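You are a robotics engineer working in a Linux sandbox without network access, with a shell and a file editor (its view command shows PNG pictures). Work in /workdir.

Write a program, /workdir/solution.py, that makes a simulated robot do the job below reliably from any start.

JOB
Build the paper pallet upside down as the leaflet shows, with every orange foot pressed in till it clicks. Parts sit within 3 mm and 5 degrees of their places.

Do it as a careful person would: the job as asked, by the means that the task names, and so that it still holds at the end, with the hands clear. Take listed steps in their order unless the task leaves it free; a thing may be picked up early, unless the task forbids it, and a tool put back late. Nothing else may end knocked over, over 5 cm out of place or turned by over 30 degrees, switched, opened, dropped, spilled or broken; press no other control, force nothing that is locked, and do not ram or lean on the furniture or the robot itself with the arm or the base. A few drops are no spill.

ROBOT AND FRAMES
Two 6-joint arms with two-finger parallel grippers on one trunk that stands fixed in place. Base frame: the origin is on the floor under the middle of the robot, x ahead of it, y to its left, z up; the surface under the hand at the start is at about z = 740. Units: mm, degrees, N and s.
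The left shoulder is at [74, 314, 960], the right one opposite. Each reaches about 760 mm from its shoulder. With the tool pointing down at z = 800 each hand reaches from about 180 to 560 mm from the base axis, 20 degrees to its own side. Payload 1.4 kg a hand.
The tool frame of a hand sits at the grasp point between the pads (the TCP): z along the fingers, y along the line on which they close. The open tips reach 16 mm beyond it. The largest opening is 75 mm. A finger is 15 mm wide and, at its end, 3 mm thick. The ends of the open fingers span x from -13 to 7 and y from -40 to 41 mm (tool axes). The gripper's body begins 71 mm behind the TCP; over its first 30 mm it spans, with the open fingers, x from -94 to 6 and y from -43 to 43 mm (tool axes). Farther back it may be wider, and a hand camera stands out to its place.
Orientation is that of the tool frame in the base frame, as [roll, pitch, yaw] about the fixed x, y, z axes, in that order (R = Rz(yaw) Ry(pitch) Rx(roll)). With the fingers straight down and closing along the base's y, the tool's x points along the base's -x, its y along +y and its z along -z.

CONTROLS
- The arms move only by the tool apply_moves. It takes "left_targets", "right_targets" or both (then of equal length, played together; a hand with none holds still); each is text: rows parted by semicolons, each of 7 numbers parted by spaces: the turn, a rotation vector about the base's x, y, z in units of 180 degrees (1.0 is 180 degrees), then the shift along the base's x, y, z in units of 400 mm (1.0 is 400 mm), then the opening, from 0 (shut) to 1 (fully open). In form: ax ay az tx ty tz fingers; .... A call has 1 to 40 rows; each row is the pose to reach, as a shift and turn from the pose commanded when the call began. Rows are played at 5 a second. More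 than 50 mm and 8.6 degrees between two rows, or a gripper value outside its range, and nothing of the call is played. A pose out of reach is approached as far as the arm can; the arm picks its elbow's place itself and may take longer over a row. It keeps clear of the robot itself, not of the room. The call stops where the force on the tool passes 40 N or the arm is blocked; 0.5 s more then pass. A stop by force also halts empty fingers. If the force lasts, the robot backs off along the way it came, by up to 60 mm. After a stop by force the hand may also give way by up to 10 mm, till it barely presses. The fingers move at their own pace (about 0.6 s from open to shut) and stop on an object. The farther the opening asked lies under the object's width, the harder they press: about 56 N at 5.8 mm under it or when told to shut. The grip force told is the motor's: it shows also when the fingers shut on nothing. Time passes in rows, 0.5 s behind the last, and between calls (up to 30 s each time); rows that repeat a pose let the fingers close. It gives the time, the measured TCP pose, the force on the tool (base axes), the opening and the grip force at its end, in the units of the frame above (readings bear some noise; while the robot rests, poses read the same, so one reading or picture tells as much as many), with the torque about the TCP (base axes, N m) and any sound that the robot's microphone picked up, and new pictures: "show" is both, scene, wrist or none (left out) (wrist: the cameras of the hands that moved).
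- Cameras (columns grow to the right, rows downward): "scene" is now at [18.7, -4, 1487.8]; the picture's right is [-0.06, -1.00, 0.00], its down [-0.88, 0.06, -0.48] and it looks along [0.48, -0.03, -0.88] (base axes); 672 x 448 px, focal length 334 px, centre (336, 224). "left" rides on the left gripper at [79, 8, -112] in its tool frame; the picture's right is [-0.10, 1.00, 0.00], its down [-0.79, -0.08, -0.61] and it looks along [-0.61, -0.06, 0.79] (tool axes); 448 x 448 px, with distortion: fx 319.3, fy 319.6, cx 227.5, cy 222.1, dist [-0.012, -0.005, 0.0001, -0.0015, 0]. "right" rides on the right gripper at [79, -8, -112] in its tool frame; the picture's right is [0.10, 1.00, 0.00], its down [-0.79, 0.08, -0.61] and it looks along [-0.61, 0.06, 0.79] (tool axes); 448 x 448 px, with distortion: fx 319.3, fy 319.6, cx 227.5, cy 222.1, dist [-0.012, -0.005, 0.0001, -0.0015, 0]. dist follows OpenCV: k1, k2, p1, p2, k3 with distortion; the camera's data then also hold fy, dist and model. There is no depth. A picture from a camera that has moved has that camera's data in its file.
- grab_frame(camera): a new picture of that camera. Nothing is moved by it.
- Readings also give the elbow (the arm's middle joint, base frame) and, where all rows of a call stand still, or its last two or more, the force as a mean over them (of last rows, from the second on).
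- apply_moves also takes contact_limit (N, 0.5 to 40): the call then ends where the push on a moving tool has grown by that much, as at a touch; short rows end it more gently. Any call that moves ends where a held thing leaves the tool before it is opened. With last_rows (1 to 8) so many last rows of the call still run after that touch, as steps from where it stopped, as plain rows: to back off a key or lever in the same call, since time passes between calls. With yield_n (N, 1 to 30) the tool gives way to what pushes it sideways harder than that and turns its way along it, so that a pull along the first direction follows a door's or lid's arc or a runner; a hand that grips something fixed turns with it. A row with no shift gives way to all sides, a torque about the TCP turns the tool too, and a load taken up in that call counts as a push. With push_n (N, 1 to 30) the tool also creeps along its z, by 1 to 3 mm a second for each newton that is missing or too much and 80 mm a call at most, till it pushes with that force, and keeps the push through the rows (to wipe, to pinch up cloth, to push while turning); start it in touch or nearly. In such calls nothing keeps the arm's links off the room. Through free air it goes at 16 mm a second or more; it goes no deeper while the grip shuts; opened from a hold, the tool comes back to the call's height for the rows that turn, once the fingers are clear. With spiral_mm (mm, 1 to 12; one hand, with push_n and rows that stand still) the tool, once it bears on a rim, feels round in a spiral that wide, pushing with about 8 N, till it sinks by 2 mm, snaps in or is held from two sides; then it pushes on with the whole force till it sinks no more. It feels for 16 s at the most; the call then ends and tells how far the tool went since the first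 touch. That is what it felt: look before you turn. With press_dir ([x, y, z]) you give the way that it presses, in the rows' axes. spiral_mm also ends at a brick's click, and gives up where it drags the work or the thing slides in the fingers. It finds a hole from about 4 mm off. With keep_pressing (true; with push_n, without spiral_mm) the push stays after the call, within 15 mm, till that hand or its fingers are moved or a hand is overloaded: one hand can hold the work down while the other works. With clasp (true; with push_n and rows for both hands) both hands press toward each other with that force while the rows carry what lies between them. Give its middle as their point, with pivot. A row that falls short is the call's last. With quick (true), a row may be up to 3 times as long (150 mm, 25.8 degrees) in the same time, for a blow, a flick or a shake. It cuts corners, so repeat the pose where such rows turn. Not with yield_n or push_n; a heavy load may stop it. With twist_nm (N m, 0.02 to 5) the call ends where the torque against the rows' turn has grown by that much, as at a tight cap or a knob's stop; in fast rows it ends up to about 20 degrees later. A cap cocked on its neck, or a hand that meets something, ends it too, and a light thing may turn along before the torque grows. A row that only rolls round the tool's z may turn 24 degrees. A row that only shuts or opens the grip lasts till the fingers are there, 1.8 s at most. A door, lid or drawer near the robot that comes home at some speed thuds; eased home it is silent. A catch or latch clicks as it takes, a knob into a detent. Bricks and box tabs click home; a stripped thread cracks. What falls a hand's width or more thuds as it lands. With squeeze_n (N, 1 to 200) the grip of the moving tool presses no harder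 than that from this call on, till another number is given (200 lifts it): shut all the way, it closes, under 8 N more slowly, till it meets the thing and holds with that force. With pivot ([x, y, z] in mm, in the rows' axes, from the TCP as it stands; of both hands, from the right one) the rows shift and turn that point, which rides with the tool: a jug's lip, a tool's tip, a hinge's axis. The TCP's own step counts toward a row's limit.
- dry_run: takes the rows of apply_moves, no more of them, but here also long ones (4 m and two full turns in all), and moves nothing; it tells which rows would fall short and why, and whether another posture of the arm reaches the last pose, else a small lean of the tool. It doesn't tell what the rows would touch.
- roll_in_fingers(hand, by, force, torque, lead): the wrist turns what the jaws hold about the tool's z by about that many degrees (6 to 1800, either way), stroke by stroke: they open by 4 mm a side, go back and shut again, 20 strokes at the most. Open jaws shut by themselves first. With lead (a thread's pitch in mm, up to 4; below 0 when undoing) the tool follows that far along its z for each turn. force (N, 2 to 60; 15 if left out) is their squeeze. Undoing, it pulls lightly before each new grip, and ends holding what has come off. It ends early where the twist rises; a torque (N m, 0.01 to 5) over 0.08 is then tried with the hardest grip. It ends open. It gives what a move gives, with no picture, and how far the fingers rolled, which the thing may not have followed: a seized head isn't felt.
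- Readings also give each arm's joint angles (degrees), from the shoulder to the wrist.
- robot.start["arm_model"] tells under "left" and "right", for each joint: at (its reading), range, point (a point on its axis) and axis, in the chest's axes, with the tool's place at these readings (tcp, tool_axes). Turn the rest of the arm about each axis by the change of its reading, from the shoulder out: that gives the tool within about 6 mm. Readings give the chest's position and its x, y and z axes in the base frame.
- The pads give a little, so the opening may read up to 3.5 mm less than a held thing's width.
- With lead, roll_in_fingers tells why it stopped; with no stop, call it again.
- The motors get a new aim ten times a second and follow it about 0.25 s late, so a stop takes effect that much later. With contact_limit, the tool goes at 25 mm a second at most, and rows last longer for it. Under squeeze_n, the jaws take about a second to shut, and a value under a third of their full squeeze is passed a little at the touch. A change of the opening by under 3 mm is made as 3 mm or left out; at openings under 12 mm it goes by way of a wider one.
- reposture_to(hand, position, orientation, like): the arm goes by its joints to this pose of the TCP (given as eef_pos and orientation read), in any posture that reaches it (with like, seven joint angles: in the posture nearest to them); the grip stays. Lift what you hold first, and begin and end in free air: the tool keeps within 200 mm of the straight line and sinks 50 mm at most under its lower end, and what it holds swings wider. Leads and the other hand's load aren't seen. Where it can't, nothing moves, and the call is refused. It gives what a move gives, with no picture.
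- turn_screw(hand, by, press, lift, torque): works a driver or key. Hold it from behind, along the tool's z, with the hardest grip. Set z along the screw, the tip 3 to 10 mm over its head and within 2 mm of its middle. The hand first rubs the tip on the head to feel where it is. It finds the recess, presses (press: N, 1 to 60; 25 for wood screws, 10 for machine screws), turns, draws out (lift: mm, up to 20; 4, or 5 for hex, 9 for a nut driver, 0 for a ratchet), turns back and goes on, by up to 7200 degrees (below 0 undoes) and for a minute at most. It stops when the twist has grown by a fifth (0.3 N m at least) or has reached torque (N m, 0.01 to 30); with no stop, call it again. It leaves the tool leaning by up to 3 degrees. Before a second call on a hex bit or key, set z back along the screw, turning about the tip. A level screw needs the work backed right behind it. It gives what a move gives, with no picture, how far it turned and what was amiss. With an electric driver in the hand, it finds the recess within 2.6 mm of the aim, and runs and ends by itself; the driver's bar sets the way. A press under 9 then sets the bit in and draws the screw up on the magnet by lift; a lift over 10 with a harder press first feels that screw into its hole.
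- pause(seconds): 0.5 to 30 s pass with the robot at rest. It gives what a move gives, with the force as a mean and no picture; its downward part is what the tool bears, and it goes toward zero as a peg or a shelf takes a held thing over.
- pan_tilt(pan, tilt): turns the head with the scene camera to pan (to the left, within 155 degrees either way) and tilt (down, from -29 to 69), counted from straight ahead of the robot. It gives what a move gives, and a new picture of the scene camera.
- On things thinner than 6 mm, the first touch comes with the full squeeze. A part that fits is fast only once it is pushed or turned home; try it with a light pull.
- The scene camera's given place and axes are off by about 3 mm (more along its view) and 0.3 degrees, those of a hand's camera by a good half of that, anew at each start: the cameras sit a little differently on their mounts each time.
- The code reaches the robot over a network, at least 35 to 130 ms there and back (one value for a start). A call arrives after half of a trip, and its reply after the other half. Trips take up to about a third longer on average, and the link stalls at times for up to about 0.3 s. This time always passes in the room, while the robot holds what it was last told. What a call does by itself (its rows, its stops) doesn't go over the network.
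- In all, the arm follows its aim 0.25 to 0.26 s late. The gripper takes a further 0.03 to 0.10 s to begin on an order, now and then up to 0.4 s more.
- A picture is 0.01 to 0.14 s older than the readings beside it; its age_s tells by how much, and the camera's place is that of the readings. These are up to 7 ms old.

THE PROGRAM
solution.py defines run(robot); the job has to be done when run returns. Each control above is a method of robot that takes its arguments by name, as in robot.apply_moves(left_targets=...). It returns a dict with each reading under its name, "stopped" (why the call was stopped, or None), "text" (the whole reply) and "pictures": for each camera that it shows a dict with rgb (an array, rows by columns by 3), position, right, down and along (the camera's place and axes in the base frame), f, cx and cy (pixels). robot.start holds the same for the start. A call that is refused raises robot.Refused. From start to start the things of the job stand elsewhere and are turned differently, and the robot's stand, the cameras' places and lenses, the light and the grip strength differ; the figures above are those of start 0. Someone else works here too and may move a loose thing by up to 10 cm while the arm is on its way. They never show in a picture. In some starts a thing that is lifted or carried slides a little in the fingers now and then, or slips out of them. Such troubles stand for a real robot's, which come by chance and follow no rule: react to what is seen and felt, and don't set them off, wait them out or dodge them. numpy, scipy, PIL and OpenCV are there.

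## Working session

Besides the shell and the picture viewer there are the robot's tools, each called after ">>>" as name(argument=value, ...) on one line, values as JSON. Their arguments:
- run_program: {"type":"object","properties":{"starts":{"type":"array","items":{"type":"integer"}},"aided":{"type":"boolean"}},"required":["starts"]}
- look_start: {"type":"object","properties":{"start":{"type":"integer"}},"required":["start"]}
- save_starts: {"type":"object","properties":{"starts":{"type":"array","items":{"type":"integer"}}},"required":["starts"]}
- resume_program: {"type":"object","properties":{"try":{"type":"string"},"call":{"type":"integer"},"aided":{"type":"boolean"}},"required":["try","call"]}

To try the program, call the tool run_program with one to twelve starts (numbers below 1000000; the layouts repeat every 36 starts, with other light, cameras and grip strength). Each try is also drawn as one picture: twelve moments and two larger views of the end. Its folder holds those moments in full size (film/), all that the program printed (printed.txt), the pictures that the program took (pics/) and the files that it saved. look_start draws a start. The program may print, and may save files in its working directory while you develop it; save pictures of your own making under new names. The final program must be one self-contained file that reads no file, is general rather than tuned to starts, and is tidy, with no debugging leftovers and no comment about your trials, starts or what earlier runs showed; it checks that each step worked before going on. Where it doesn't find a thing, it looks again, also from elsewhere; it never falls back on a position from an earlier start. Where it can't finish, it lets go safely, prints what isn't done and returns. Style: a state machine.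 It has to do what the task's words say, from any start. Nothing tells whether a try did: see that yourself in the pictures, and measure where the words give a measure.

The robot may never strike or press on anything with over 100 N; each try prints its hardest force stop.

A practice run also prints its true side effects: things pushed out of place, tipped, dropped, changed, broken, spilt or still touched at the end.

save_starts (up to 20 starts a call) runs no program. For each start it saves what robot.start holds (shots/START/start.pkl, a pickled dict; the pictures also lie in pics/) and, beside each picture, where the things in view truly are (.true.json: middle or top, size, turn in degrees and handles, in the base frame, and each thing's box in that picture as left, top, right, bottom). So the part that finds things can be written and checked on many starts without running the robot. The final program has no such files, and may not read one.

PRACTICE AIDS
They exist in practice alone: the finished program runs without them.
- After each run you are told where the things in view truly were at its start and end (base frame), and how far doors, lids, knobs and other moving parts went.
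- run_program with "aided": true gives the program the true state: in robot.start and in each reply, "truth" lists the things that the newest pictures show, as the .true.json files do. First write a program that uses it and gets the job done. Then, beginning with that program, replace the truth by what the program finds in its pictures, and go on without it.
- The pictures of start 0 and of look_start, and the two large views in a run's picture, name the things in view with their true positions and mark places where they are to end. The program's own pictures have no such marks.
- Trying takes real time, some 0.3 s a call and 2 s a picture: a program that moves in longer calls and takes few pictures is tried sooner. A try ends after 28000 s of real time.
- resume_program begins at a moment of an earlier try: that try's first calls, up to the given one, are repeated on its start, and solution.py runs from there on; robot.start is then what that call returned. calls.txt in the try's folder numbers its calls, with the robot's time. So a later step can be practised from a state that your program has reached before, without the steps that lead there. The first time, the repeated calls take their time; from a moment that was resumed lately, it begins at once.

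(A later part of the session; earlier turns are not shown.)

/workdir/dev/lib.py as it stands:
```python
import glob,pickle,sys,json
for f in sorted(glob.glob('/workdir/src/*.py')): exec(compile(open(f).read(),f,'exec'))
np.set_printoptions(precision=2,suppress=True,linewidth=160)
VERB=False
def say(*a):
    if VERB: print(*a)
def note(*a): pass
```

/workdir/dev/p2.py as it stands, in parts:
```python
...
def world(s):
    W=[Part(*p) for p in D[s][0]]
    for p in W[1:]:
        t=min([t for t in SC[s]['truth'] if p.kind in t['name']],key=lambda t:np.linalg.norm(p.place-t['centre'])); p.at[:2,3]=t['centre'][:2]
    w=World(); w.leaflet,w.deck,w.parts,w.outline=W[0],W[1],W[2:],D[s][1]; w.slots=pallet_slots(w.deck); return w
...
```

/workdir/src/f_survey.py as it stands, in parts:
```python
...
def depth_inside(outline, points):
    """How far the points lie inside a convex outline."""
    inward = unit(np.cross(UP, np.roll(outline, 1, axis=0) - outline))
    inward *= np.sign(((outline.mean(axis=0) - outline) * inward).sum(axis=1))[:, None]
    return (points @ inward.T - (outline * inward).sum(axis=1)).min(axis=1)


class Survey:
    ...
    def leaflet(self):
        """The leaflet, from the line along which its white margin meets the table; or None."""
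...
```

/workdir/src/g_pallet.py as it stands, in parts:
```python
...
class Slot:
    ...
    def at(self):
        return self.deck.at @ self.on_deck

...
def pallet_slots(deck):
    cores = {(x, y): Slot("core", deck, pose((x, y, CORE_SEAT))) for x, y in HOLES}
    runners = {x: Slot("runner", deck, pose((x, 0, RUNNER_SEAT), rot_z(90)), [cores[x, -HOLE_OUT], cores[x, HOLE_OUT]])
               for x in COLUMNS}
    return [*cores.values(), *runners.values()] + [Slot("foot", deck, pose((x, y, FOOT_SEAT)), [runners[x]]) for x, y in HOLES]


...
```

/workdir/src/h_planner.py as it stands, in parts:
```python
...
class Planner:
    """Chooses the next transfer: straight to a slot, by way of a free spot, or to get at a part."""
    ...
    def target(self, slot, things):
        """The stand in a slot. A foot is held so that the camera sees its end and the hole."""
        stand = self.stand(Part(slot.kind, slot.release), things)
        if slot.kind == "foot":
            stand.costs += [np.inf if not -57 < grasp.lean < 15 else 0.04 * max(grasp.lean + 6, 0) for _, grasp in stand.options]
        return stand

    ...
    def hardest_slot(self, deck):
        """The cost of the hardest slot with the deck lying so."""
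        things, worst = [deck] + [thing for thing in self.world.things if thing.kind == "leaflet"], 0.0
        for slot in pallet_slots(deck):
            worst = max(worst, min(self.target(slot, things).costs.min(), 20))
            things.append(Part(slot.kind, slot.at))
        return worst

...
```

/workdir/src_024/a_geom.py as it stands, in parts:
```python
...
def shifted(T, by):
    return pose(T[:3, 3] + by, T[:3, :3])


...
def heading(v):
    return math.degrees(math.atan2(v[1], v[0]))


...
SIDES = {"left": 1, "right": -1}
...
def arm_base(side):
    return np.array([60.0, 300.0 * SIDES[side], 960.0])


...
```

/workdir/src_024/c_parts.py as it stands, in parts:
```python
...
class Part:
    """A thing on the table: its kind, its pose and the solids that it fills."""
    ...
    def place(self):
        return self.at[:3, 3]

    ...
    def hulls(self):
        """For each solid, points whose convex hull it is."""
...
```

```bash
cd /workdir && cat src/b_arm.py && cat dev/p2.py
```

```text
# --------------------------------------------------------------------- arm

class Calibration:
    """Kalman filter on how the true tool pose differs from the one that is read.

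    State: joint offsets (6), passing joint errors (6), base shift and tilt (6),
    tool shift and turn (6), sag of shoulder, elbow and wrist (3) and more or less backlash (6).
    """

    PASSING = slice(6, 12)
    SPREAD = np.r_[1, 1.5, 2, 2, 2, 3, [0.18] * 6, 6, 6, 3, 0.3, 0.3, 0.01, 2, 2, 2, 0.3, 0.3, 0.01, 1, 1, 0.7,
                   [0.08] * 6]
    BACKLASH = np.array([0.17, 0.07, 0.07, 0.09, 0.09, 0.09])

    def __init__(self, side):
        self.side = side
        self.x = np.zeros(len(self.SPREAD))
        self.P = np.diag(self.SPREAD ** 2)

    @property
    def backlash(self):
        return np.maximum(self.BACKLASH + self.x[27:], 0)

    def _joint_errors(self, q, way, x):
        sag = np.sin(np.radians(np.cumsum(q[1:4]) - [0, FOREARM_BEND, 0]))
        return x[:6] + x[self.PASSING] - (self.BACKLASH + x[27:]) * way + np.r_[0, x[24:27] * sag, 0, 0]

    def _frames(self, x):
        base = pose(arm_base(self.side))
        return nudged(base, x[12:18]) @ inverse(base), nudged(np.eye(4), x[18:24])

    def tool(self, q, way=0, x=None):
        """True tool pose at the readings q, reached with the joints moving that way."""
        x = self.x if x is None else x
        base, tool = self._frames(x)
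        return base @ forward(self.side, q + self._joint_errors(q, way, x)) @ tool

    def nominal(self, T):
        base, tool = self._frames(self.x)
        return inverse(base) @ T @ inverse(tool)

    def overreach(self, T):
        """The shifts by which true tool poses lie beyond reach; neither they nor the read ones may stretch the arm."""
        true, read = overreach(self.side, T), overreach(self.side, self.nominal(T))
        return np.where(np.linalg.norm(true, axis=-1, keepdims=True) > np.linalg.norm(read, axis=-1, keepdims=True), true, read)

    def joints(self, T):
        """The readings at which the tool truly has the pose T (or a stack of poses), or comes nearest to it."""
        T = np.array(T)
        T[..., :3, 3] -= self.overreach(T)
        true = backward(self.side, self.nominal(T))
        sag = np.sin(np.radians(np.cumsum(true[..., 1:4], axis=-1) - [0, FOREARM_BEND, 0]))
        q = true - self.x[:6] - self.x[self.PASSING]
        q[..., 1:4] -= self.x[24:27] * sag
        return q

    def travelled(self, by):
        keep = np.ones(len(self.x))
        keep[self.PASSING] = np.exp(-np.abs(by).max() / 40 - np.minimum(np.abs(by), 1) * 0.1)
        self.x *= keep
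        self.P = self.P * np.outer(keep, keep) + np.diag((1 - keep ** 2) * self.SPREAD ** 2)

    def distrust(self):
        """Allows for a larger error of the joints where the arm stands now."""
        self.P[self.PASSING, self.PASSING] += np.eye(6) * 0.6 ** 2

    def _slope(self, q, way):
        here = self.tool(q, way)
        steps = np.eye(len(self.x)) * 0.01
        return np.array([twist_between(here, self.tool(q, way, self.x + s)) for s in steps]).T / 0.01

    def doubt(self, q, way):
        slope = self._slope(q, way)
        return slope @ self.P @ slope.T

    def learn(self, q, way, seen, doubt_after):
        """Takes in a tool pose and its covariance that were fitted from the present doubt."""
        slope = self._slope(q, way)
        before = slope @ self.P @ slope.T
        gain = self.P @ slope.T @ np.linalg.inv(before)
        for _ in range(3):
            self.x = self.x + gain @ twist_between(self.tool(q, way), seen)
        self.P = self.P - gain @ (before - doubt_after) @ gain.T


class Mishap(Exception):
    """A step did not go as meant."""


class Link:
    """The robot's controls, with the last readings and all that was heard."""

    def __init__(self, robot):
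        self.robot, self.reply, self.sounds, self.arms = robot, robot.start, [], []

    def call(self, name, **arguments):
        reply = getattr(self.robot, name)(**arguments)
        logcall(name, arguments, reply)  #DEV
        if reply.get("heard"):
            self.sounds.append(str(reply["heard"]))
        if "left_eef_pos" in reply:
            self.reply = reply
            for arm in self.arms:
                arm.refresh()
        return reply

    @property
    def clicks(self):
        return sum(sound.count("snap") for sound in self.sounds)

    def view(self, camera):
        return View(self.call("grab_frame", camera=camera)["pictures"][camera])


class Arm:
    """Moves one arm by true tool poses, leading each joint by what its friction holds back."""

    STIFFNESS = np.array([80.0, 80, 80, 10, 10, 10])

    def __init__(self, link, side):
        self.link, self.side = link, side
        self.calibration = Calibration(side)
        self.q = self._read_joints()
        self.aim, self.aim_known = self.q.copy(), True
        self.way = np.zeros(6)
        self.bias = np.array([0, -0.2, -0.1, -0.1, 0, 0])
        self.drag = np.array([0.45, 1.2, 0.8, 0.8, 0.65, 0.6])
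        self.opening, self.failed_poses = 75.0, []
        link.arms.append(self)

    def _read_joints(self):
        return np.delete(np.array(self.link.reply[self.side + "_joint angles"], float), 2)

    def refresh(self):
        """Takes the joints from the pose reading, which is finer than the joint readings."""
        read = self._read_joints()
        fine = backward(self.side, self.read_pose())
        q = np.clip(fine, read - 0.06, read + 0.06) if np.all(np.abs(fine - read) < 1) else read
        self.calibration.travelled(np.where(np.abs(q - self.q) > 0.1, q - self.q, 0))
        self.way = np.clip(self.way + (q - self.q) / 0.2, -1, 1)
        self.q = q

    def read_pose(self):
        reply = self.link.reply
        turn = Rotation.from_euler("xyz", reply[self.side + "_orientation"], degrees=True)
        return pose(reply[self.side + "_eef_pos"], turn.as_matrix())

    @property
    def tool(self):
        return self.calibration.tool(self.q, self.way)

    @property
    def width(self):
        return self.link.reply[self.side + "_width"]

    @property
    def force(self):
        return np.array(self.link.reply[self.side + "_force"])

    def _rows_between(self, last, aim):
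        count = 1
        while True:
            rows = [last + (aim - last) * k / count for k in range(count + 1)]
            poses = [forward(self.side, row) for row in rows]
            steps = np.array([twist_between(a, b) for a, b in zip(poses, poses[1:])])
            excess = max(np.linalg.norm(steps[:, :3], axis=1).max() / 48, np.linalg.norm(steps[:, 3:], axis=1).max() / 8.4)
            if excess <= 1:
                return rows[1:]
            count = max(count + 1, int(count * excess))

    def play(self, aims, **options):
        """Plays joint aims as rows."""
        rows = [row for last, aim in zip([self.aim] + list(aims), aims) for row in self._rows_between(last, aim)]
        for first in range(0, len(rows), 40):
            batch, origin = rows[first:first + 40], forward(self.side, self.aim)
            steps = [twist_between(origin, forward(self.side, aim)) for aim in batch]
            text = "; ".join(" ".join("%.5f" % v for v in (*s[3:] / 180, *s[:3] / 400, self.opening / 75)) for s in steps)
            reply = self.link.call("apply_moves", **{self.side + "_targets": text}, **options)
            self.aim = batch[-1]
            if reply["stopped"] or any("out of reach" in key for key in reply):
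                self.aim, self.aim_known = self.q + self.bias, False
                raise Mishap("the %s arm stopped: %s" % (self.side, reply["stopped"] or "out of reach"))

    def lead(self, q):
        """How far each joint's aim has to run ahead of it; the shoulder rubs harder the more it bears."""
        out = np.linalg.norm(arm_chain(self.side, q)[1][3, :2] - arm_base(self.side)[:2])
        return self.drag * [1, max(out, 230) / 340, 1, 1, 1, 1]

    def follow(self, path, rest=1, free=True):
        """Leads the joints through these angles; in free air it learns from where they come to rest."""
        play = self.calibration.backlash
        aims, last, way, run = [], self.q - play * self.way, self.way * 0.6, np.zeros(6)
        for q in path:
            moving = np.abs(q - last) > 0.08
            run = np.where(moving, np.where(run * (q - last) > 0, run, 0) + q - last, run)
            way, last = np.where(moving, np.sign(q - last), way), np.where(moving, q, last)
            aims.append(np.clip(last + self.bias + way * (self.lead(q) + play), JOINT_LOW + 0.3, JOINT_HIGH - 0.3))
        self.play(aims + aims[-1:] * rest)
        self.way = np.where(np.abs(run) > 0.35, np.sign(run), self.way)
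        if free and self.aim_known:
            miss = np.where(np.abs(way) == 1, np.clip(last + way * play - self.q, -1, 1), 0)
            self.bias += 0.3 * miss
            self.drag = np.clip(self.drag + 0.08 * way * miss, 0.2, 1.8)
        elif free:
            self.aim, self.aim_known = self.q + self.bias + way * self.lead(self.q), True

    def line(self, start, goal, step):
        """Joint angles along the straight way between two tool poses."""
        twist = twist_between(start, goal)
        count = int(max(np.linalg.norm(twist[:3]), 4 * np.linalg.norm(twist[3:])) / step) + 1
        return list(self.calibration.joints(np.array([nudged(start, twist * k / count) for k in range(1, count + 1)])))

    def glide(self, goal, step=12.0, free=True):
        self.follow(self.line(self.tool, goal, step), free=free)

    def descend(self, goal, height):
        """Comes down to a pose from this height, each time in the same way, so that its miss repeats."""
        top = raised(goal, height)
        rise = self.line(self.tool, raised(self.tool, max(0.0, top[2, 3] - self.tool[2, 3])), 12)
        way_down = self.line(top, goal, 3.5)
        start = self.calibration.joints(top)
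        still = np.abs(way_down[-1] - start) < 0.4
        aside = start - 0.8 * still * np.where(way_down[-1] - start < -0.05, -1, 1)
        self.follow(rise + [aside, aside, start] + way_down, free=False)

    def bearing(self, force):
        """The change of the joints' aims that makes the tool bear down, slantwise where that spares the weak wrist."""
        here = forward(self.side, self.q)[:3, 3]
        levers = np.array([forward(self.side, self.q + step)[:3, 3] - here for step in np.eye(6) * 0.01]) / math.radians(0.01)
        down, out = (np.degrees(force * levers @ way / 1000 / self.STIFFNESS)
                     for way in (-UP, unit((here - arm_base(self.side)) * [1, 1, 0])))
        change = down + out * np.clip((np.clip(down[3], -5, 5) - down[3]) / out[3], -0.3, 0.3)
        return np.r_[change[:3], np.clip(change[3:], -6, 6)]

    def grip(self, opening, rows=4, **options):
        self.opening = opening
        self.play([self.aim] * rows, **options)
exec(open('/workdir/dev/lib.py').read()); import time
D=pickle.load(open('data/worlds.pkl','rb')); SC=pickle.load(open('data/scenes.pkl','rb'))
class A:
    def __init__(s,side): s.side=side; s.calibration=Calibration(side); s.failed_poses=[]
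arms=[A('left'),A('right')]
def world(s):
    W=[Part(*p) for p in D[s][0]]
    for p in W[1:]:
        t=min([t for t in SC[s]['truth'] if p.kind in t['name']],key=lambda t:np.linalg.norm(p.place-t['centre'])); p.at[:2,3]=t['centre'][:2]
    w=World(); w.leaflet,w.deck,w.parts,w.outline=W[0],W[1],W[2:],D[s][1]; w.slots=pallet_slots(w.deck); return w
for s in [int(a) for a in sys.argv[1:] if a.isdigit()]:
    t0=time.time(); w=world(s); P=Planner(arms,w); out=['h%.1f'%P.hardest_slot(w.deck)]
    t=P.deck_shift()
    if t:
        d=unit(t.put[:3,3]-t.take[:3,3])*DECK_SHIFT; w.deck.at=shifted(w.deck.at,d); out.append('SHIFT%s %.1f'%(d[:2].round(),t.cost))
    for n in range(32):
        free=[x for x in w.slots if x.part is None]
        if not free: break
        free=[x for x in free if x.kind==free[0].kind]
        t=P.next_transfer(free)
        if not t: out.append('STUCK %s %s'%(free[0].kind,[(*p.place[:2].round().tolist(),round(heading(p.axis))) for p in w.loose(free[0].kind)])); break
        g=t.grasp; fetch=g not in GRASPS[t.part.kind]
        if fetch: P.fetched+=[t.part]*bool(g.width); out.append('[%d:%s%s(%d,%d)a%dl%ds%dk%d:%.1f]'%(n,t.part.kind[0],t.arm.side[0].upper(),*t.part.place[:2],g.along,g.lean,g.short,g.skew,t.cost)+'RAKE%s'%(t.goal[:2,3]-t.part.place[:2]).round()*(not g.width) if t.cost>2.3 or n<6 or not g.width else '+')
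        elif t.cost>3.9 or t.part.kind!='foot' and (t.cost>1.9 or not t.slot): out.append('%s%s%d%s:%.1f'%(t.part.kind[0],t.arm.side[0].upper(),g.lean,'' if t.slot else '^',t.cost))
        t.part.at=t.slot.at if t.slot else t.goal
        if t.slot:
            t.slot.fill(t.part)
            if t.slot.kind=='foot' and not P.press(t.slot): out.append('NOPRESS')
    print(s,'%.0fs'%(time.time()-t0),n,' '.join(out),flush=True)
```

```bash
cd /workdir && cat src/g_pallet.py && cat src/e_plan.py
```

```text
# ------------------------------------------------------------------ pallet

STEPS = ("core", "runner", "foot")
CORE_SEAT = DECK_HALF[2] - RECESS_DEPTH + CORE_HALF
RUNNER_SEAT = CORE_SEAT + CORE_HALF - RUNNER_BORE_DEPTH + RUNNER_HALF[2]
FOOT_SEAT = RUNNER_SEAT + RUNNER_HALF[2] - FLANGE_UNDER
MARKS = {"core": [(0, 0, -CORE_HALF), (0, 0, CORE_HALF)], "runner": [(-HOLE_OUT, 0, 0), (HOLE_OUT, 0, 0)],
         "foot": [(0, 0, FLANGE_UNDER)]}
PLAY = {"core": 1.3, "runner": 1.0, "foot": 0.0}
LET_GO = {"core": 0.0, "runner": 0.0, "foot": 38.0}
FIRST_TOUCH = {"core": RECESS_DEPTH, "runner": RUNNER_BORE_DEPTH, "foot": FOOT_HALF + FLANGE_UNDER - LET_GO["foot"]}


class Slot:
    """A place of the finished pallet, the slots that it rests on, and the part that fills it."""

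    def __init__(self, kind, deck, on_deck, supports=()):
        self.kind, self.deck, self.on_deck, self.supports = kind, deck, on_deck, supports
        self.part, self.clicked, self.presses = None, False, 0
        self.seen_empty = False

    @property
    def at(self):
        return self.deck.at @ self.on_deck

    @property
    def release(self):
        """The pose in which the hand lets the part go."""
        return raised(self.at, LET_GO[self.kind])

    @property
    def aim(self):
        """The pose of release, as the parts beneath truly lie."""
        aim, beneath = self.release, [slot.part for slot in self.supports]
        if self.kind == "runner":
            first, second = (core.place for core in beneath)
            aim = pose(np.r_[(first + second)[:2] / 2, aim[2, 3]], rot_z(heading(second - first)))
        elif self.kind == "foot":
            aim[:2, 3] = min(carry(beneath[0].at, MARKS["runner"]), key=lambda hole: np.linalg.norm(hole - aim[:3, 3]))[:2]
        return aim

    def trial(self, part, failed):
        """The pose to aim the part at, ever farther to alternate sides after so many failed tries."""
        way = rot_z(heading(self.at[:3, 0]) + (180 if self.kind == "runner" else 137) * failed)[:, 0]
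        return shifted(nearest_pose(part, self.aim), way * min(1.8 * failed, 1.2 + 0.5 * failed))

    def heights(self, part):
        """How far the part's marks lie above the pose of release."""
        return carry(part.at, MARKS[self.kind])[:, 2] - carry(nearest_pose(part, self.release), MARKS[self.kind])[:, 2]

    def holds(self, part):
        """Whether the part sits in this slot, as far as pictures can tell."""
        off = carry(part.at, MARKS[self.kind]) - carry(nearest_pose(part, self.at), MARKS[self.kind])
        return np.linalg.norm(off[:, :2], axis=1).max() < 6 and off[:, 2].max() < {"core": 4, "runner": 3, "foot": 8}[self.kind]

    def settled(self, part):
        """The part's pose as far as this slot allows it."""
        middle = np.r_[self.aim[:2, 3], self.at[2, 3]]
        off = (part.place - middle) * [1, 1, 0]
        return pose(middle + unit(off) * min(np.linalg.norm(off), PLAY[self.kind]), rot_z(heading(part.at[:, 0])))

    def guesses(self):
        """The poses that a part may have come to here: seated, on the rim, or caught in it askew."""
        poses = [self.at, raised(self.at, {"core": RECESS_DEPTH, "runner": RUNNER_BORE_DEPTH, "foot": 30}[self.kind])]
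        if self.kind == "core":
            poses += [nudged(self.at, np.r_[5 * (way + UP), 15 * np.cross(UP, way)]) for way in SPINS[::4, :3, 0]]
        return poses

    def shows_hole(self, view):
        """Whether the hole for a core shows its grey floor, or the hole for a foot its dark inside."""
        if self.kind == "core":
            floor = self.at[:3, 3] - CORE_HALF * UP
            return view.sample(view.warmth, view.pixels(floor + 5 * unit((floor - view.eye) * [1, 1, 0]))[None])[0] < 0.35
        top = raised(self.supports[0].part.at, RUNNER_HALF[2])
        light = view.sample(view.light, view.pixels(np.vstack([np.r_[self.aim[:2, 3], top[2, 3]],
                                                               carry(top, [(x, 18, 0) for x in (-70, 0, 70)])])))
        return light[0] < np.median(light[1:]) - 0.75

    @property
    def ready(self):
        return self.part is None and all(support.part for support in self.supports)

    def fill(self, part):
        self.part, self.clicked, self.presses = part, False, 0
        if part:
            part.at = self.settled(part)


def pallet_slots(deck):
    cores = {(x, y): Slot("core", deck, pose((x, y, CORE_SEAT))) for x, y in HOLES}
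    runners = {x: Slot("runner", deck, pose((x, 0, RUNNER_SEAT), rot_z(90)), [cores[x, -HOLE_OUT], cores[x, HOLE_OUT]])
               for x in COLUMNS}
    return [*cores.values(), *runners.values()] + [Slot("foot", deck, pose((x, y, FOOT_SEAT)), [runners[x]]) for x, y in HOLES]


def nearest_pose(part, at):
    """Of the poses that look just like `at`, the one nearest to the part's own."""
    if part.kind in ("deck", "runner"):
        return at if at[:3, 0] @ part.at[:3, 0] > 0 else at @ pose(turn=rot_z(180))
    reversed_ = part.kind == "core" and part.axis @ at[:3, 2] < 0
    return pose(at[:3, 3], swing(part.axis, -at[:3, 2] if reversed_ else at[:3, 2]) @ part.at[:3, :3])


class World:
    """What is known of the table: its outline, the leaflet, the deck, the parts and the pallet's slots."""

    def __init__(self):
        self.outline = self.leaflet = self.deck = None
        self.parts, self.slots, self.doubted = [], [], []
        self.scene_error, self.jolted = np.eye(4), False

    @property
    def things(self):
        return [thing for thing in (self.deck, self.leaflet) if thing] + self.parts

    def seated(self):
        return [slot.part for slot in self.slots if slot.part]

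    def loose(self, kind=None):
        return [part for part in self.parts if part not in self.seated() and kind in (None, part.kind)]

    def missing(self, kind):
        return COUNTS[kind] - sum(part.kind == kind for part in self.parts)

    def ground(self, place):
        """The point of the table or the deck beneath this place."""
        on_deck = self.deck.distance(np.r_[place[:2], self.deck.place[2]]) < 0
        return np.r_[place[:2], TABLE + 2 * DECK_HALF[2] * on_deck]

    def slot_at(self, part):
        """The slot, ready for its part, at which this part lies; or None."""
        return next((slot for slot in self.slots if slot.kind == part.kind and slot.ready
                     and np.linalg.norm(slot.at[:2, 3] - part.place[:2]) < 20 and part.place[2] > slot.at[2, 3] - 8), None)

    def forget(self, part):
        self.parts.remove(part)
        for slot in self.slots:
            if slot.part is part:
                slot.fill(None)

    def discover(self, view):
        """Finds table, leaflet and deck in a picture of the scene camera, and how that camera sits."""
        self.outline = table_outline(view)
        if self.outline is None:
            return False
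        survey = Survey(view, self.outline)
        self.leaflet = survey.leaflet()
        self.deck = survey.find("deck", self.things)
        if self.deck:
            given = view.camera
            mount = Freedom(None, view.eye, np.diag([2.5, 2.5, 4, 0.25, 0.25, 0.25]))
            Fit(view, [self.deck], [mount, Freedom.level([self.deck], 20, 2)]).refine((3, 2, 2))
            self.scene_error, view.camera = inverse(given) @ view.camera, given
            self.slots = pallet_slots(self.deck)
        return self.deck is not None

    def follow_deck(self, survey):
        """Notices if the deck has been moved; tells whether it was found."""
        deck, riders = Part("deck", self.deck.at), self.seated()
        fit = Fit(survey.view, [deck], [Freedom.level([deck], 4, 1.5)], self.parts).refine((4, 3, 2, 2))
        if fit.share(deck) < 0.55:
            deck = survey.find("deck", [thing for thing in self.things if thing not in [self.deck] + riders])
            if deck is None:
                return False
        motion = nearest_pose(self.deck, deck.at) @ inverse(self.deck.at)
        corners = self.deck.hulls()[0]
        say("deck", np.abs(carry(motion, corners) - corners).max(), fit.share(fit.parts[0]))  #DEV
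        if np.abs(carry(motion, corners) - corners).max() > 1.5:
            for thing in [self.deck] + riders:
                thing.at = motion @ thing.at
        self.jolted = False
        return True

    def follow_seated(self, view):
        """Forgets the parts that have left their slots."""
        for slot in self.slots[::-1]:
            if slot.part and not any(slot in other.supports for other in self.slots if other.part):
                part = Part(slot.kind, slot.part.at)
                fit = Fit(view, [part], [Freedom.level([part], 1.5, 1)], [thing for thing in self.things if thing is not slot.part])
                if slot.shows_hole(view) if slot.kind == "foot" else fit.refine((3, 2, 2)).contradicts(part):
                    say("lost", part.kind, slot.part.place, "seated", fit.shown, fit.matched)  #DEV
                    self.forget(slot.part)

    def follow_loose(self, view, held):
        """Fits the loose parts to a picture, and forgets those that aren't where they were."""
        for part in [part for part in self.loose() if part not in held]:
            at = part.at
            fit = Fit(view, [part], [Freedom.level([part], 4, 4)], self.things).refine((3, 2, 2))
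            if np.linalg.norm(part.place - at[:3, 3]) < 3:
                part.at = at
            if fit.shown[0] > 12 and fit.share(part) < 0.6:
                say("lost", part.kind, at[:3, 3], fit.shown, fit.matched)  #DEV
                self.forget(part)

    def seek_in_slot(self, view, slot):
        """The part that lies unknown at this slot, or None."""
        if any(part.distance(slot.at[:3, 3]) < 10 for part in self.loose()) or slot.kind != "runner" and slot.shows_hole(view):
            return None
        parts = [Part(slot.kind, at) for at in slot.guesses()]
        shares = [Fit(view, [part], [Freedom.level([part], 1.5, 1.5)], self.things).refine((2, 2)).share(part) for part in parts]
        shares[0] += 0.15
        if slot.kind == "foot" or max(shares) > (0.75 if slot.kind == "runner" else 0.6):
            say("found in slot", slot.kind, slot.at[:3, 3], np.array(shares) * 100)  #DEV
            return parts[np.argmax(shares)]
        return None

    def seek_parts(self, survey):
        """Looks for the missing parts: in the slots, then on the table and the deck."""
        for slot in self.slots:
            part = slot.ready and not slot.seen_empty and self.missing(slot.kind) and self.seek_in_slot(survey.view, slot)
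            if part:
                self.parts.append(part)
        for kind in ("foot", "runner", "core"):
            while self.missing(kind):
                part = survey.find(kind, self.things, self.doubted)
                if part is None:
                    break
                say("found", part.kind, part.place, part.axis, round(survey.last, 2))  #DEV
                part.seen_from = survey.view.eye
                self.parts.append(part)

    def update(self, view, held):
        """Brings all up to date from a picture of the scene camera; tells whether the deck was found."""
        if self.deck is None and not self.discover(view):
            return False
        view.camera = view.camera @ self.scene_error
        survey = Survey(view, self.outline)
        if not self.follow_deck(survey):
            return False
        self.follow_seated(view)
        self.follow_loose(view, held)
        self.seek_parts(survey)
        return True


# ------------------------------------------------------------------ grasps

DOWN = np.diag([-1.0, 1, -1])
PAD = np.array([-3.0, 0, 1])
FINGER_END = 16.0
ROBOT_BODY = [Part("robot", pose((0, 0, 585)), [(np.array([166.0, 440, 300]), 0.0, False)]),
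              Part("robot", pose((0, 0, 1200)), [(np.array([60.0, 60, 400]), 0.0, True)])] + [
              Part("robot", pose(arm_base(side)), [(np.array([55.0, 55, 90]), 0.0, True)]) for side in SIDES]


def finger_rows(width):
    """Slices through a finger, from its tip back: z, least and greatest x, inner and outer y."""
    z = np.array([14.0, 4, -8, -21, -35, -49, -63])
    back = np.interp(z, [-58, -48, -35, -20, 0, 16], [-94, -72, -53, -36, -16, -6])
    return np.c_[z, back, np.full(7, 6.0), np.full(7, width / 2), width / 2 + 4 + 0.3 * (14 - z)]


def hand_balls(side, width):
    """Balls that fill the hand at an opening: x, y, z and radius in the tool's frame."""
    balls = [(x, y, -84, 18) for x in (-80, -56, -32, -8) for y in (-28, 0, 28)]
    balls += [(-44, 0, -125, 38), (-44, 0, -190, 68), (25, 0, -128, 12), (55, 0, -128, 12), (87, 8 * SIDES[side], -123, 20)]
    for z, back, front, inner, outer in finger_rows(width):
        radius = (outer - inner) / 2
        for x in np.linspace(back + radius, front - radius, 2 if z > 0 else 4):
            balls += [(x, sense * (inner + radius), z, radius) for sense in (-1, 1)]
    return np.array(balls)


def part_balls(part):
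    if part.kind == "runner":
        return np.array([(x, y, 0, 11) for x in np.linspace(-142, 142, 15) for y in (-20, 0, 20)])
    return np.array([(0, 0, z, 26) for z in ((-24, 0, 28) if part.kind == "foot" else (-16, 16))])


def clearance(tools, balls, obstacles):
    """For each tool pose, the least gap between its balls and the table or the obstacles, up to 30."""
    points = (tools[:, :3, :3] @ balls[:, :3].T + tools[:, :3, 3:]).transpose(0, 2, 1).reshape(-1, 3)
    radii = np.tile(balls[:, 3], len(tools))
    low, high = points.T - radii - 30, points.T + radii + 30
    gaps = np.minimum(points[:, 2] - TABLE - radii, 30)
    for obstacle in obstacles:
        least, most = obstacle.bounds()
        near = np.flatnonzero((low[0] < most[0]) & (high[0] > least[0]) & (low[1] < most[1]) & (high[1] > least[1])
                              & (low[2] < most[2]))
        gaps[near] = np.minimum(gaps[near], obstacle.distance(points[near]) - radii[near])
    return gaps.reshape(len(tools), -1).min(axis=1)


class Grasp:
    """A way to hold a part: how far along it, how the hand leans against it, and the width held.

    An awkward grasp may also stop short of the part's middle, or close askew to it.
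    With no width, it is a touch with the tips of the shut fingers.
    """

    def __init__(self, along, lean, width, cost=0.0, short=0.0, skew=0.0):
        self.along, self.lean, self.width, self.cost, self.short, self.skew = along, lean, width, cost, short, skew
        self.opening = 72 if skew else min(width + 16, 72) if width else 0
        self.point = PAD + short * UP if width else np.array([-6 * np.sign(lean), 0, FINGER_END])

    def tools(self, part, side):
        """The tool poses that hold the part in this way."""
        turn = rot_y(self.lean) @ DOWN
        if part.kind == "runner":
            tip = FINGER_END * math.cos(math.radians(self.lean)) + 6 * abs(math.sin(math.radians(self.lean)))
            return part.at @ SPINS[[0, len(SPINS) // 2]] @ pose((self.along, 0, tip - 4.5), turn)
        first = UP if abs(part.axis[2]) < 0.8 else part.place - arm_base(side)
        across = unit(np.cross(part.axis, first))
        frame = pose(part.place + part.axis * self.along, np.c_[np.cross(across, part.axis), across, part.axis])
        return frame @ SPINS @ pose(turn=rot_x(self.skew) @ turn) @ pose(-self.point)


def hole_slant(along, lean):
    """How slantwise the hand's camera sees the best hole of a runner that is held in this way; infinite if it sees none."""
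    holes = (np.array([[-HOLE_OUT, 0, 0], [HOLE_OUT, 0, 0]]) - [along, 0, 0]) @ rot_y(lean) @ DOWN
    angles = np.degrees(np.arctan2(79 - holes[:, 0], 115 + holes[:, 2]))
    return np.where((angles > 9) & (angles < 51), np.abs(angles - lean), np.inf).min()


SPINS = np.array([pose(turn=rot_z(angle)) for angle in range(0, 360, 12)])
GRASPS = {
    "core": [Grasp(16, lean, 44, 0.004 * abs(lean)) for lean in range(-64, 65, 8)]
            + [Grasp(21, lean, 44, 0.5 + (short / 11) ** 2, short) for lean in (-56, -62, -66, -69) for short in (7, 13, 19)],
    "foot": [Grasp(35, lean, 48, 0.008 * abs(lean)) for lean in range(-84, 85, 6)],
    "runner": [Grasp(along, lean, 58, 0.01 * abs(along) + (hole_slant(along, lean) / 50) ** 2)
               for along in range(-90, 91, 15) for lean in range(-45, 28, 9) if hole_slant(along, lean) < 90],
}
PRESSES = [Grasp(FOOT_HALF, lean, 0) for lean in range(-60, 31, 3)]
STROKE = Grasp(0, 0, 0)
AWKWARD_GRASPS = {
    "core": [Grasp(along, lean, 44, (short / 11) ** 2, short) for along in (-16, 0, 16, 23) for short in (0, 7, 13, 19)
             for lean in range(-132, 133, 6)],
    "foot": [Grasp(along, sense * lean, width, (short / 9) ** 2 + (skew / 22) ** 2, short, skew)
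             for along, width in ((35, 48), (8, 34), (-14, 34), (-30, 34)) for short in (0, 6, 11) for skew in (0, -18, 18, -34, 34)
             for lean in range(24, 157, 12) for sense in (-1, 1) if short < 11 or width < 48],
    "runner": [Grasp(along, lean, 58, 0.01 * abs(along)) for along in range(-125, 126, 25) for lean in range(-60, 61, 15)],
}


def backed_off(tools, share=1.0):
    """Where the hand waits and looks before it goes in to these poses."""
    out = np.array(tools)
    out[..., :3, 3] += share * (35 * UP - 55 * out[..., :3, 2])
    return out


def raised(tools, by):
    out = np.array(tools)
    out[..., 2, 3] += by
    return out


def reach_costs(arm, tools, width, obstacles):
    """How awkward it is to go to each pose, back off from it and lift from it; infinite if it can't be done."""
    ways = np.array([tools, backed_off(tools, 0.35), backed_off(tools), raised(tools, 70)])
    beyond = arm.calibration.overreach(ways)
    ways[..., :3, 3] -= beyond
    beyond = np.linalg.norm(beyond, axis=-1)
    joints = arm.calibration.joints(ways)
    room = np.minimum(joint_room(joints[0]), joint_room(joints[1:]).min(axis=0) + 2)
    costs = np.full(len(tools), np.inf)
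    fit = np.flatnonzero((room > 3) & (beyond[0] == 0) & (beyond[1] < 4) & (tools[:, 2, 2] < 0.15))
    if len(fit):
        gap = clearance(ways[:3, fit].reshape(-1, 4, 4), hand_balls(arm.side, width), obstacles).reshape(3, -1).min(axis=0)
        lean = np.arccos(-tools[fit, 2, 2].clip(-1, 1))
        bend = np.minimum(joints[0, fit, 2], backward(arm.side, tools[fit])[:, 2]) - FOREARM_BEND - 8
        costs[fit] = (np.where(gap > 0.5, 2.5 * np.exp(-gap.clip(0) / 4), np.inf) + 2 * np.exp(-room[fit] / 8)
                      + 2 * np.exp(-bend / 10) + 0.6 * lean ** 2 + 0.5 * np.abs(tools[fit, 2, 1]) + tools[fit, 2, 1] ** 2)
    for failed in arm.failed_poses:
        costs += np.exp(-(((tools - failed)[:, :3] / [0.4, 0.4, 0.4, 40]) ** 2).sum(axis=(1, 2)))
    return costs


class Stand:
    """A pose in which a part rests, with the cost and the best tool pose for each arm and grasp there."""

    def __init__(self, part, arms, grasps, obstacles, cost=0.0):
        self.part, self.cost = part, cost
        self.options = [(arm, grasp) for arm in arms for grasp in grasps]
        tools = np.array([grasp.tools(part, arm.side) for arm, grasp in self.options])
        costs = np.empty(tools.shape[:2])
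        for arm, opening in {(arm, grasp.opening) for arm, grasp in self.options}:
            these = [(a, grasp.opening) == (arm, opening) for a, grasp in self.options]
            costs[these] = reach_costs(arm, tools[these].reshape(-1, 4, 4), opening, obstacles).reshape(-1, tools.shape[1])
        self.costs = costs.min(axis=1) + [grasp.cost / 2 for _, grasp in self.options]
        self.tools = tools[np.arange(len(tools)), costs.argmin(axis=1)]


class Transfer:
    """One arm taking a part at one tool pose and putting it down at another."""

    def __init__(self, part, arm, grasp, take, put, cost, goal=None):
        self.part, self.arm, self.grasp, self.take, self.put = part, arm, grasp, take, put
        self.cost, self.origin, self.goal, self.slot = cost, part.at, goal, None

    @classmethod
    def between(cls, source, target):
        costs = source.costs + target.costs + source.cost + target.cost
        best = int(costs.argmin())
        return cls(source.part, *source.options[best], source.tools[best], target.tools[best], costs[best], target.part.at)


def cheapest_route(sources, relays, targets):
    """The cheapest chain of up to three transfers from a source to a target: its cost and its first transfer."""
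    onward = {target: 0.0 for target in targets}
    for _ in range(2):
        onward.update({relay: min(Transfer.between(relay, stand).cost + rest for stand, rest in onward.items())
                       for relay in relays})
    routes = [(Transfer.between(source, stand), rest) for source in sources for stand, rest in onward.items()]
    return min(((first.cost + rest, first) for first, rest in routes), key=lambda route: route[0], default=(np.inf, None))
```

```bash
cd /workdir && cat dev/lib.py && sed -n 1,60p src/c_parts.py && cat > dev/p7.py <<'EOF'
exec(open('/workdir/dev/lib.py').read()); import time
exec(open('/workdir/dev/p2.py').read().split("for s in [int")[0].split("\n",1)[1])
for s in range(36):
    w=world(s); P=Planner(arms,w)
    feet=[sl for sl in w.slots if sl.kind=='foot']
    r=[min(np.linalg.norm((sl.at[:3,3]-arm_base(sd))[:2]) for sd in SIDES) for sl in feet]
    print(s,w.deck.place[:2].round(),round(heading(w.deck.at[:3,0])),'h%.1f'%P.hardest_slot(w.deck),np.round(sorted(r)[-2:]),np.round(min(r)),'edge',depth_inside(w.outline,w.deck.hulls()[0]).min().round(),flush=True)
EOF
python dev/p7.py
```

```text
import glob,pickle,sys,json
for f in sorted(glob.glob('/workdir/src/*.py')): exec(compile(open(f).read(),f,'exec'))
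np.set_printoptions(precision=2,suppress=True,linewidth=160)
VERB=False
def say(*a):
    if VERB: print(*a)
def note(*a): pass


# ------------------------------------------------------------------- parts
# Each part's frame lies in its middle. Solids are (half sizes, centre height, round).

TABLE = 740.0
CORE_RADIUS, CORE_BORE, CORE_HALF = 22.0, 18.0, 30.0
SHAFT_RADIUS, FLANGE_RADIUS, FOOT_HALF, FLANGE_UNDER = 16.8, 24.0, 41.0, 29.0
DECK_HALF, RUNNER_HALF = np.array([200.0, 150, 10]), np.array([150.0, 29, 8])
COLUMNS, HOLE_OUT = (-160.0, 0.0, 160.0), 110.0
HOLES = [(x, y) for x in COLUMNS for y in (-HOLE_OUT, HOLE_OUT)]
RECESS_DEPTH, RECESS_RADIUS, DISC_RADIUS = 10.0, 23.3, 16.3
RUNNER_HOLE, CHAMFER, RUNNER_BORE_DEPTH = 18.2, 1.2, 6.0

# For each kind, the ways it can rest: the tilt of its axis and the height of its middle.
RESTS = {"deck": [(0, DECK_HALF[2])], "runner": [(0, RUNNER_HALF[2])], "core": [(0, CORE_HALF), (90, CORE_RADIUS)],
         "foot": [(0, FOOT_HALF), (84.1, 21.0), (180, FOOT_HALF)]}

SOLIDS = {
    "deck": [(DECK_HALF, 0.0, False)],
    "runner": [(RUNNER_HALF, 0.0, False)],
    "core": [(np.array([CORE_RADIUS, CORE_RADIUS, CORE_HALF]), 0.0, True)],
    "foot": [(np.array([SHAFT_RADIUS, SHAFT_RADIUS, 35.0]), -6.0, True),
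             (np.array([FLANGE_RADIUS, FLANGE_RADIUS, 6.0]), 35.0, True)],
}

# Kinds of edge, by what tells their inner side from their outer side, and the pixels by which blur shifts each.
WARM, BRIGHT, DISC, ORANGE, GLOSS, PALE, TUBE, BORE = EDGE_KINDS = range(8)
BLEED = np.array([0.2, -0.2, 0.0, 0.0, 0.1, 0.3, 0.0, -0.2])


def circle(centre, radius, count, kind, inward=False):
    angle = (np.arange(count) + 0.5) * 2 * np.pi / count
    out = np.c_[np.cos(angle), np.sin(angle), np.zeros(count)]
    return np.c_[centre + radius * out, np.cross(UP, out), -out if inward else out, np.full(count, kind)]


def segment(start, end, outward, spacing, kind):
    start, end = np.asarray(start, float), np.asarray(end, float)
    count = max(2, int(np.linalg.norm(end - start) / spacing))
    along = (np.arange(count)[:, None] + 0.5) / count
    return np.c_[start + (end - start) * along, np.tile(np.r_[unit(end - start), unit(outward), kind], (count, 1))]


def rays_hit(solids, eye, points, grow=0.0, beyond=np.inf):
    """Which rays from the eye meet the solids, no farther than so much beyond their point."""
    way = points - eye
    reach = 1 + beyond / np.linalg.norm(way, axis=1)
    way = np.where(np.abs(way) < 1e-6, 1e-6, way)
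    hit = np.zeros(len(points), bool)
    for half, height, is_round in solids:
        origin = eye - [0, 0, height]
        a, b = (-half - grow - origin) / way, (half + grow - origin) / way
        near, far = np.minimum(a, b).max(axis=1), np.maximum(a, b).min(axis=1)
        if is_round:
            square = (way[:, :2] ** 2).sum(axis=1)
            middle = -(way[:, :2] @ origin[:2]) / square
            room = middle ** 2 - (origin[:2] @ origin[:2] - (half[0] + grow) ** 2) / square
            span = np.sqrt(np.maximum(room, 0))
            near, far = np.maximum(near, middle - span), np.minimum(far, middle + span)
0 [468. -40.] 87 h0.5 [558. 577.] 309.0 edge 54.0
1 [467.  18.] 88 h0.5 [537. 591.] 325.0 edge 58.0
2 [458.  64.] 87 h0.5 [537. 563.] 305.0 edge 51.0
3 [443. 127.] 86 h0.5 [525. 547.] 285.0 edge 34.0
4 [490. -21.] 93 h0.5 [561. 610.] 347.0 edge 74.0
5 [363. -90.] 92 h0.4 [465. 467.] 203.0 edge 47.0
6 [395. -41.] 93 h0.5 [471. 517.] 251.0 edge 36.0
7 [434. -90.] 92 h0.5 [529. 530.] 273.0 edge 30.0
8 [525. -30.] 90 h0.7 [600. 635.] 371.0 edge 72.0
9 [375. -30.] 90 h0.5 [458. 503.] 233.0 edge 62.0
10 [504.  17.] 90 h0.6 [574. 622.] 357.0 edge 105.0
11 [408. -40.] 92 h0.5 [486. 528.] 262.0 edge 53.0
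12 [409.  78.] 90 h0.5 [508. 510.] 247.0 edge 57.0
13 [475. -30.] 90 h0.5 [552. 590.] 324.0 edge 73.0
14 [475. -80.] 90 h0.5 [569. 569.] 311.0 edge 73.0
15 [452. -13.] 5 h20.0 [574. 593.] 292.0 edge 36.0
16 [491.  19.] 96 h0.5 [582. 604.] 333.0 edge 118.0
17 [447.  52.] 175 h3.9 [577. 583.] 268.0 edge 36.0
18 [526. -91.] 93 h0.5 [612. 614.] 366.0 edge 71.0
19 [473. -93.] 92 h0.5 [564. 566.] 312.0 edge 64.0
20 [333. -87.] 92 h0.4 [438. 440.] 176.0 edge 15.0
21 [366. -92.] 92 h0.4 [466. 471.] 205.0 edge 50.0
22 [390. -23.] 89 h0.5 [471. 519.] 248.0 edge 29.0
23 [453.   0.] 177 h20.0 [577. 592.] 300.0 edge 49.0
24 [442. -54.] 3 h20.0 [567. 584.] 262.0 edge 30.0
25 [375.  20.] 90 h0.5 [454. 509.] 238.0 edge 69.0
26 [ 435. -126.] 90 h0.5 [515. 555.] 264.0 edge 83.0
27 [375. -87.] 176 h20.0 [477. 561.] 187.0 edge 10.0
28 [475.  20.] 90 h0.5 [549. 595.] 328.0 edge 72.0
29 [411. -79.] 85 h0.5 [507. 526.] 239.0 edge 44.0
30 [425. -30.] 90 h0.5 [505. 546.] 278.0 edge 73.0
31 [425. -30.] 90 h0.5 [505. 546.] 277.0 edge 72.0
32 [475. -30.] 90 h0.5 [552. 590.] 324.0 edge 69.0
33 [448.  34.] 90 h0.5 [527. 565.] 298.0 edge 45.0
34 [406.  16.] 89 h0.5 [479. 538.] 268.0 edge 52.0
35 [475. 120.] 90 h0.5 [555. 587.] 305.0 edge 76.0
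```

```bash
cd /workdir && cat > dev/p8.py <<'EOF'
exec(open('/workdir/dev/lib.py').read()); import time
exec(open('/workdir/dev/p2.py').read().split("for s in [int")[0].split("\n",1)[1])
def slotcosts(P,deck):
    things=[deck]+[t for t in P.world.things if t.kind=='leaflet']; out=[]
    for slot in pallet_slots(deck):
        out.append(min(P.target(slot,things).costs.min(),20)); things.append(Part(slot.kind,slot.at))
    return np.array(out)
for s in (15,17,23,24,27):
    w=world(s); P=Planner(arms,w)
    t0=time.time()
    print(s,w.deck.place[:2].round(),round(heading(w.deck.at[:3,0])),slotcosts(P,w.deck).round(1), time.time()-t0)
    print(' outline',np.round(w.outline[:,:2]).tolist(),'leaflet',w.leaflet.place[:2].round())
    for dx in (-45,-30,-15,0,15,30,45):
        print('  dx',dx,[ (round(float(slotcosts(P,Part('deck',shifted(w.deck.at,[dx,dy,0]))).max()),1) if np.hypot(dx,dy)<48 else None) for dy in (-45,-30,-15,0,15,30,45)])
EOF
python dev/p8.py
```

```text
15 [452. -13.] 5 [ 0.   0.   0.1  0.1  0.4  0.3  0.4  0.5 20.   0.1  0.1  0.2  0.2  0.5  0.4] 0.2935347557067871
 outline [[932.0, -645.0], [855.0, -694.0], [830.0, -696.0], [630.0, -697.0], [216.0, -689.0], [207.0, -685.0], [205.0, -681.0], [202.0, -650.0], [198.0, -472.0], [198.0, -430.0], [207.0, 428.0], [209.0, 591.0], [212.0, 599.0], [223.0, 604.0], [231.0, 605.0], [416.0, 611.0], [721.0, 606.0], [770.0, 605.0], [895.0, 601.0], [916.0, 600.0], [921.0, 598.0], [927.0, 314.0], [932.0, -584.0]] leaflet [776.  15.]
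  dx -45 [None, None, 1.4, 1.3, 1.1, None, None]
  dx -30 [None, 1.6, 1.4, 1.3, 1.2, 1.1, None]
  dx -15 [2.3, 1.9, 1.7, 1.7, 1.7, 1.7, 1.8]
  dx 0 [20.0, 20.0, 20.0, 20.0, 3.9, 3.2, 3.0]
  dx 15 [20.0, 20.0, 20.0, 20.0, 20.0, 20.0, 20.0]
  dx 30 [None, 20.0, 20.0, 20.0, 20.0, 20.0, None]
  dx 45 [None, None, 20.0, 20.0, 20.0, None, None]
17 [447.  52.] 175 [0.3 0.3 0.1 0.1 0.  0.  3.9 0.5 0.4 0.4 0.4 0.2 0.2 0.1 0.1] 0.28941774368286133
 outline [[917.0, -539.0], [842.0, -630.0], [836.0, -632.0], [627.0, -635.0], [226.0, -633.0], [217.0, -632.0], [203.0, -625.0], [200.0, -615.0], [197.0, -435.0], [197.0, -392.0], [199.0, 457.0], [204.0, 642.0], [207.0, 652.0], [210.0, 656.0], [218.0, 660.0], [416.0, 667.0], [732.0, 658.0], [903.0, 651.0], [910.0, 649.0], [916.0, 612.0]] leaflet [774. 151.]
  dx -45 [None, None, 1.3, 1.4, 1.6, None, None]
  dx -30 [None, 1.4, 1.6, 1.8, 2.0, 2.2, None]
  dx -15 [1.3, 1.5, 1.7, 1.9, 2.2, 2.6, 3.0]
  dx 0 [2.1, 2.2, 2.7, 3.9, 20.0, 20.0, 20.0]
  dx 15 [20.0, 20.0, 20.0, 20.0, 20.0, 20.0, 20.0]
  dx 30 [None, 20.0, 20.0, 20.0, 20.0, 20.0, None]
  dx 45 [None, None, 20.0, 20.0, 20.0, None, None]
23 [453.   0.] 177 [ 0.4  0.3  0.1  0.1  0.   0.  20.   0.5  0.4  0.5  0.4  0.2  0.2  0.1  0.1] 0.26422977447509766
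 outline [[914.0, 295.0], [908.0, -579.0], [838.0, -666.0], [623.0, -671.0], [210.0, -669.0], [203.0, -666.0], [201.0, -659.0], [198.0, -648.0], [196.0, -464.0], [196.0, -356.0], [200.0, 531.0], [203.0, 610.0], [205.0, 616.0], [215.0, 621.0], [222.0, 622.0], [412.0, 627.0], [733.0, 622.0], [880.0, 617.0], [902.0, 616.0], [913.0, 612.0]] leaflet [769.  30.]
  dx -45 [None, None, 1.0, 1.1, 1.2, None, None]
  dx -30 [None, 1.5, 1.5, 1.5, 1.5, 1.6, None]
  dx -15 [2.4, 2.4, 2.4, 2.5, 2.7, 3.8, 20.0]
  dx 0 [20.0, 20.0, 20.0, 20.0, 20.0, 20.0, 20.0]
  dx 15 [20.0, 20.0, 20.0, 20.0, 20.0, 20.0, 20.0]
  dx 30 [None, 20.0, 20.0, 20.0, 20.0, 20.0, None]
  dx 45 [None, None, 20.0, 20.0, 20.0, None, None]
24 [442. -54.] 3 [ 0.   0.   0.1  0.1  0.3  0.3  0.4  0.5 20.   0.1  0.1  0.2  0.2  0.4  0.4] 0.2621304988861084
 outline [[925.0, -586.0], [847.0, -673.0], [842.0, -676.0], [825.0, -678.0], [631.0, -681.0], [222.0, -675.0], [208.0, -669.0], [205.0, -659.0], [200.0, -464.0], [200.0, -423.0], [206.0, 449.0], [208.0, 605.0], [211.0, 614.0], [222.0, 619.0], [413.0, 627.0], [718.0, 623.0], [907.0, 618.0], [919.0, 617.0], [926.0, 615.0]] leaflet [751.  63.]
  dx -45 [None, None, 1.6, 1.5, 1.4, None, None]
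  dx -30 [None, 2.2, 1.9, 1.6, 1.5, 1.3, None]
  dx -15 [20.0, 3.0, 2.3, 1.9, 1.6, 1.6, 1.6]
  dx 0 [20.0, 20.0, 20.0, 20.0, 20.0, 3.8, 2.8]
  dx 15 [20.0, 20.0, 20.0, 20.0, 20.0, 20.0, 20.0]
  dx 30 [None, 20.0, 20.0, 20.0, 20.0, 20.0, None]
  dx 45 [None, None, 20.0, 20.0, 20.0, None, None]
27 [375. -87.] 176 [ 0.3  0.1  0.1  0.   0.1  0.1  0.8  0.4 20.   0.4  0.2  0.2  0.1  0.1  0.2] 0.3054056167602539
 outline [[881.0, -682.0], [876.0, -683.0], [707.0, -685.0], [272.0, -685.0], [210.0, -685.0], [182.0, -684.0], [171.0, -679.0], [165.0, -669.0], [157.0, -648.0], [155.0, -638.0], [155.0, -595.0], [156.0, 604.0], [158.0, 612.0], [165.0, 615.0], [175.0, 615.0], [386.0, 620.0], [728.0, 616.0], [842.0, 614.0], [871.0, 612.0], [880.0, -230.0]] leaflet [728.  49.]
  dx -45 [None, None, 20.0, 20.0, 20.0, None, None]
  dx -30 [None, 20.0, 20.0, 20.0, 20.0, 20.0, None]
  dx -15 [20.0, 20.0, 20.0, 20.0, 20.0, 20.0, 20.0]
  dx 0 [20.0, 20.0, 20.0, 20.0, 20.0, 20.0, 20.0]
  dx 15 [1.1, 1.1, 1.1, 1.1, 1.1, 1.1, 1.1]
  dx 30 [None, 1.1, 1.0, 1.0, 0.9, 0.9, None]
  dx 45 [None, None, 1.5, 1.4, 1.3, None, None]
```

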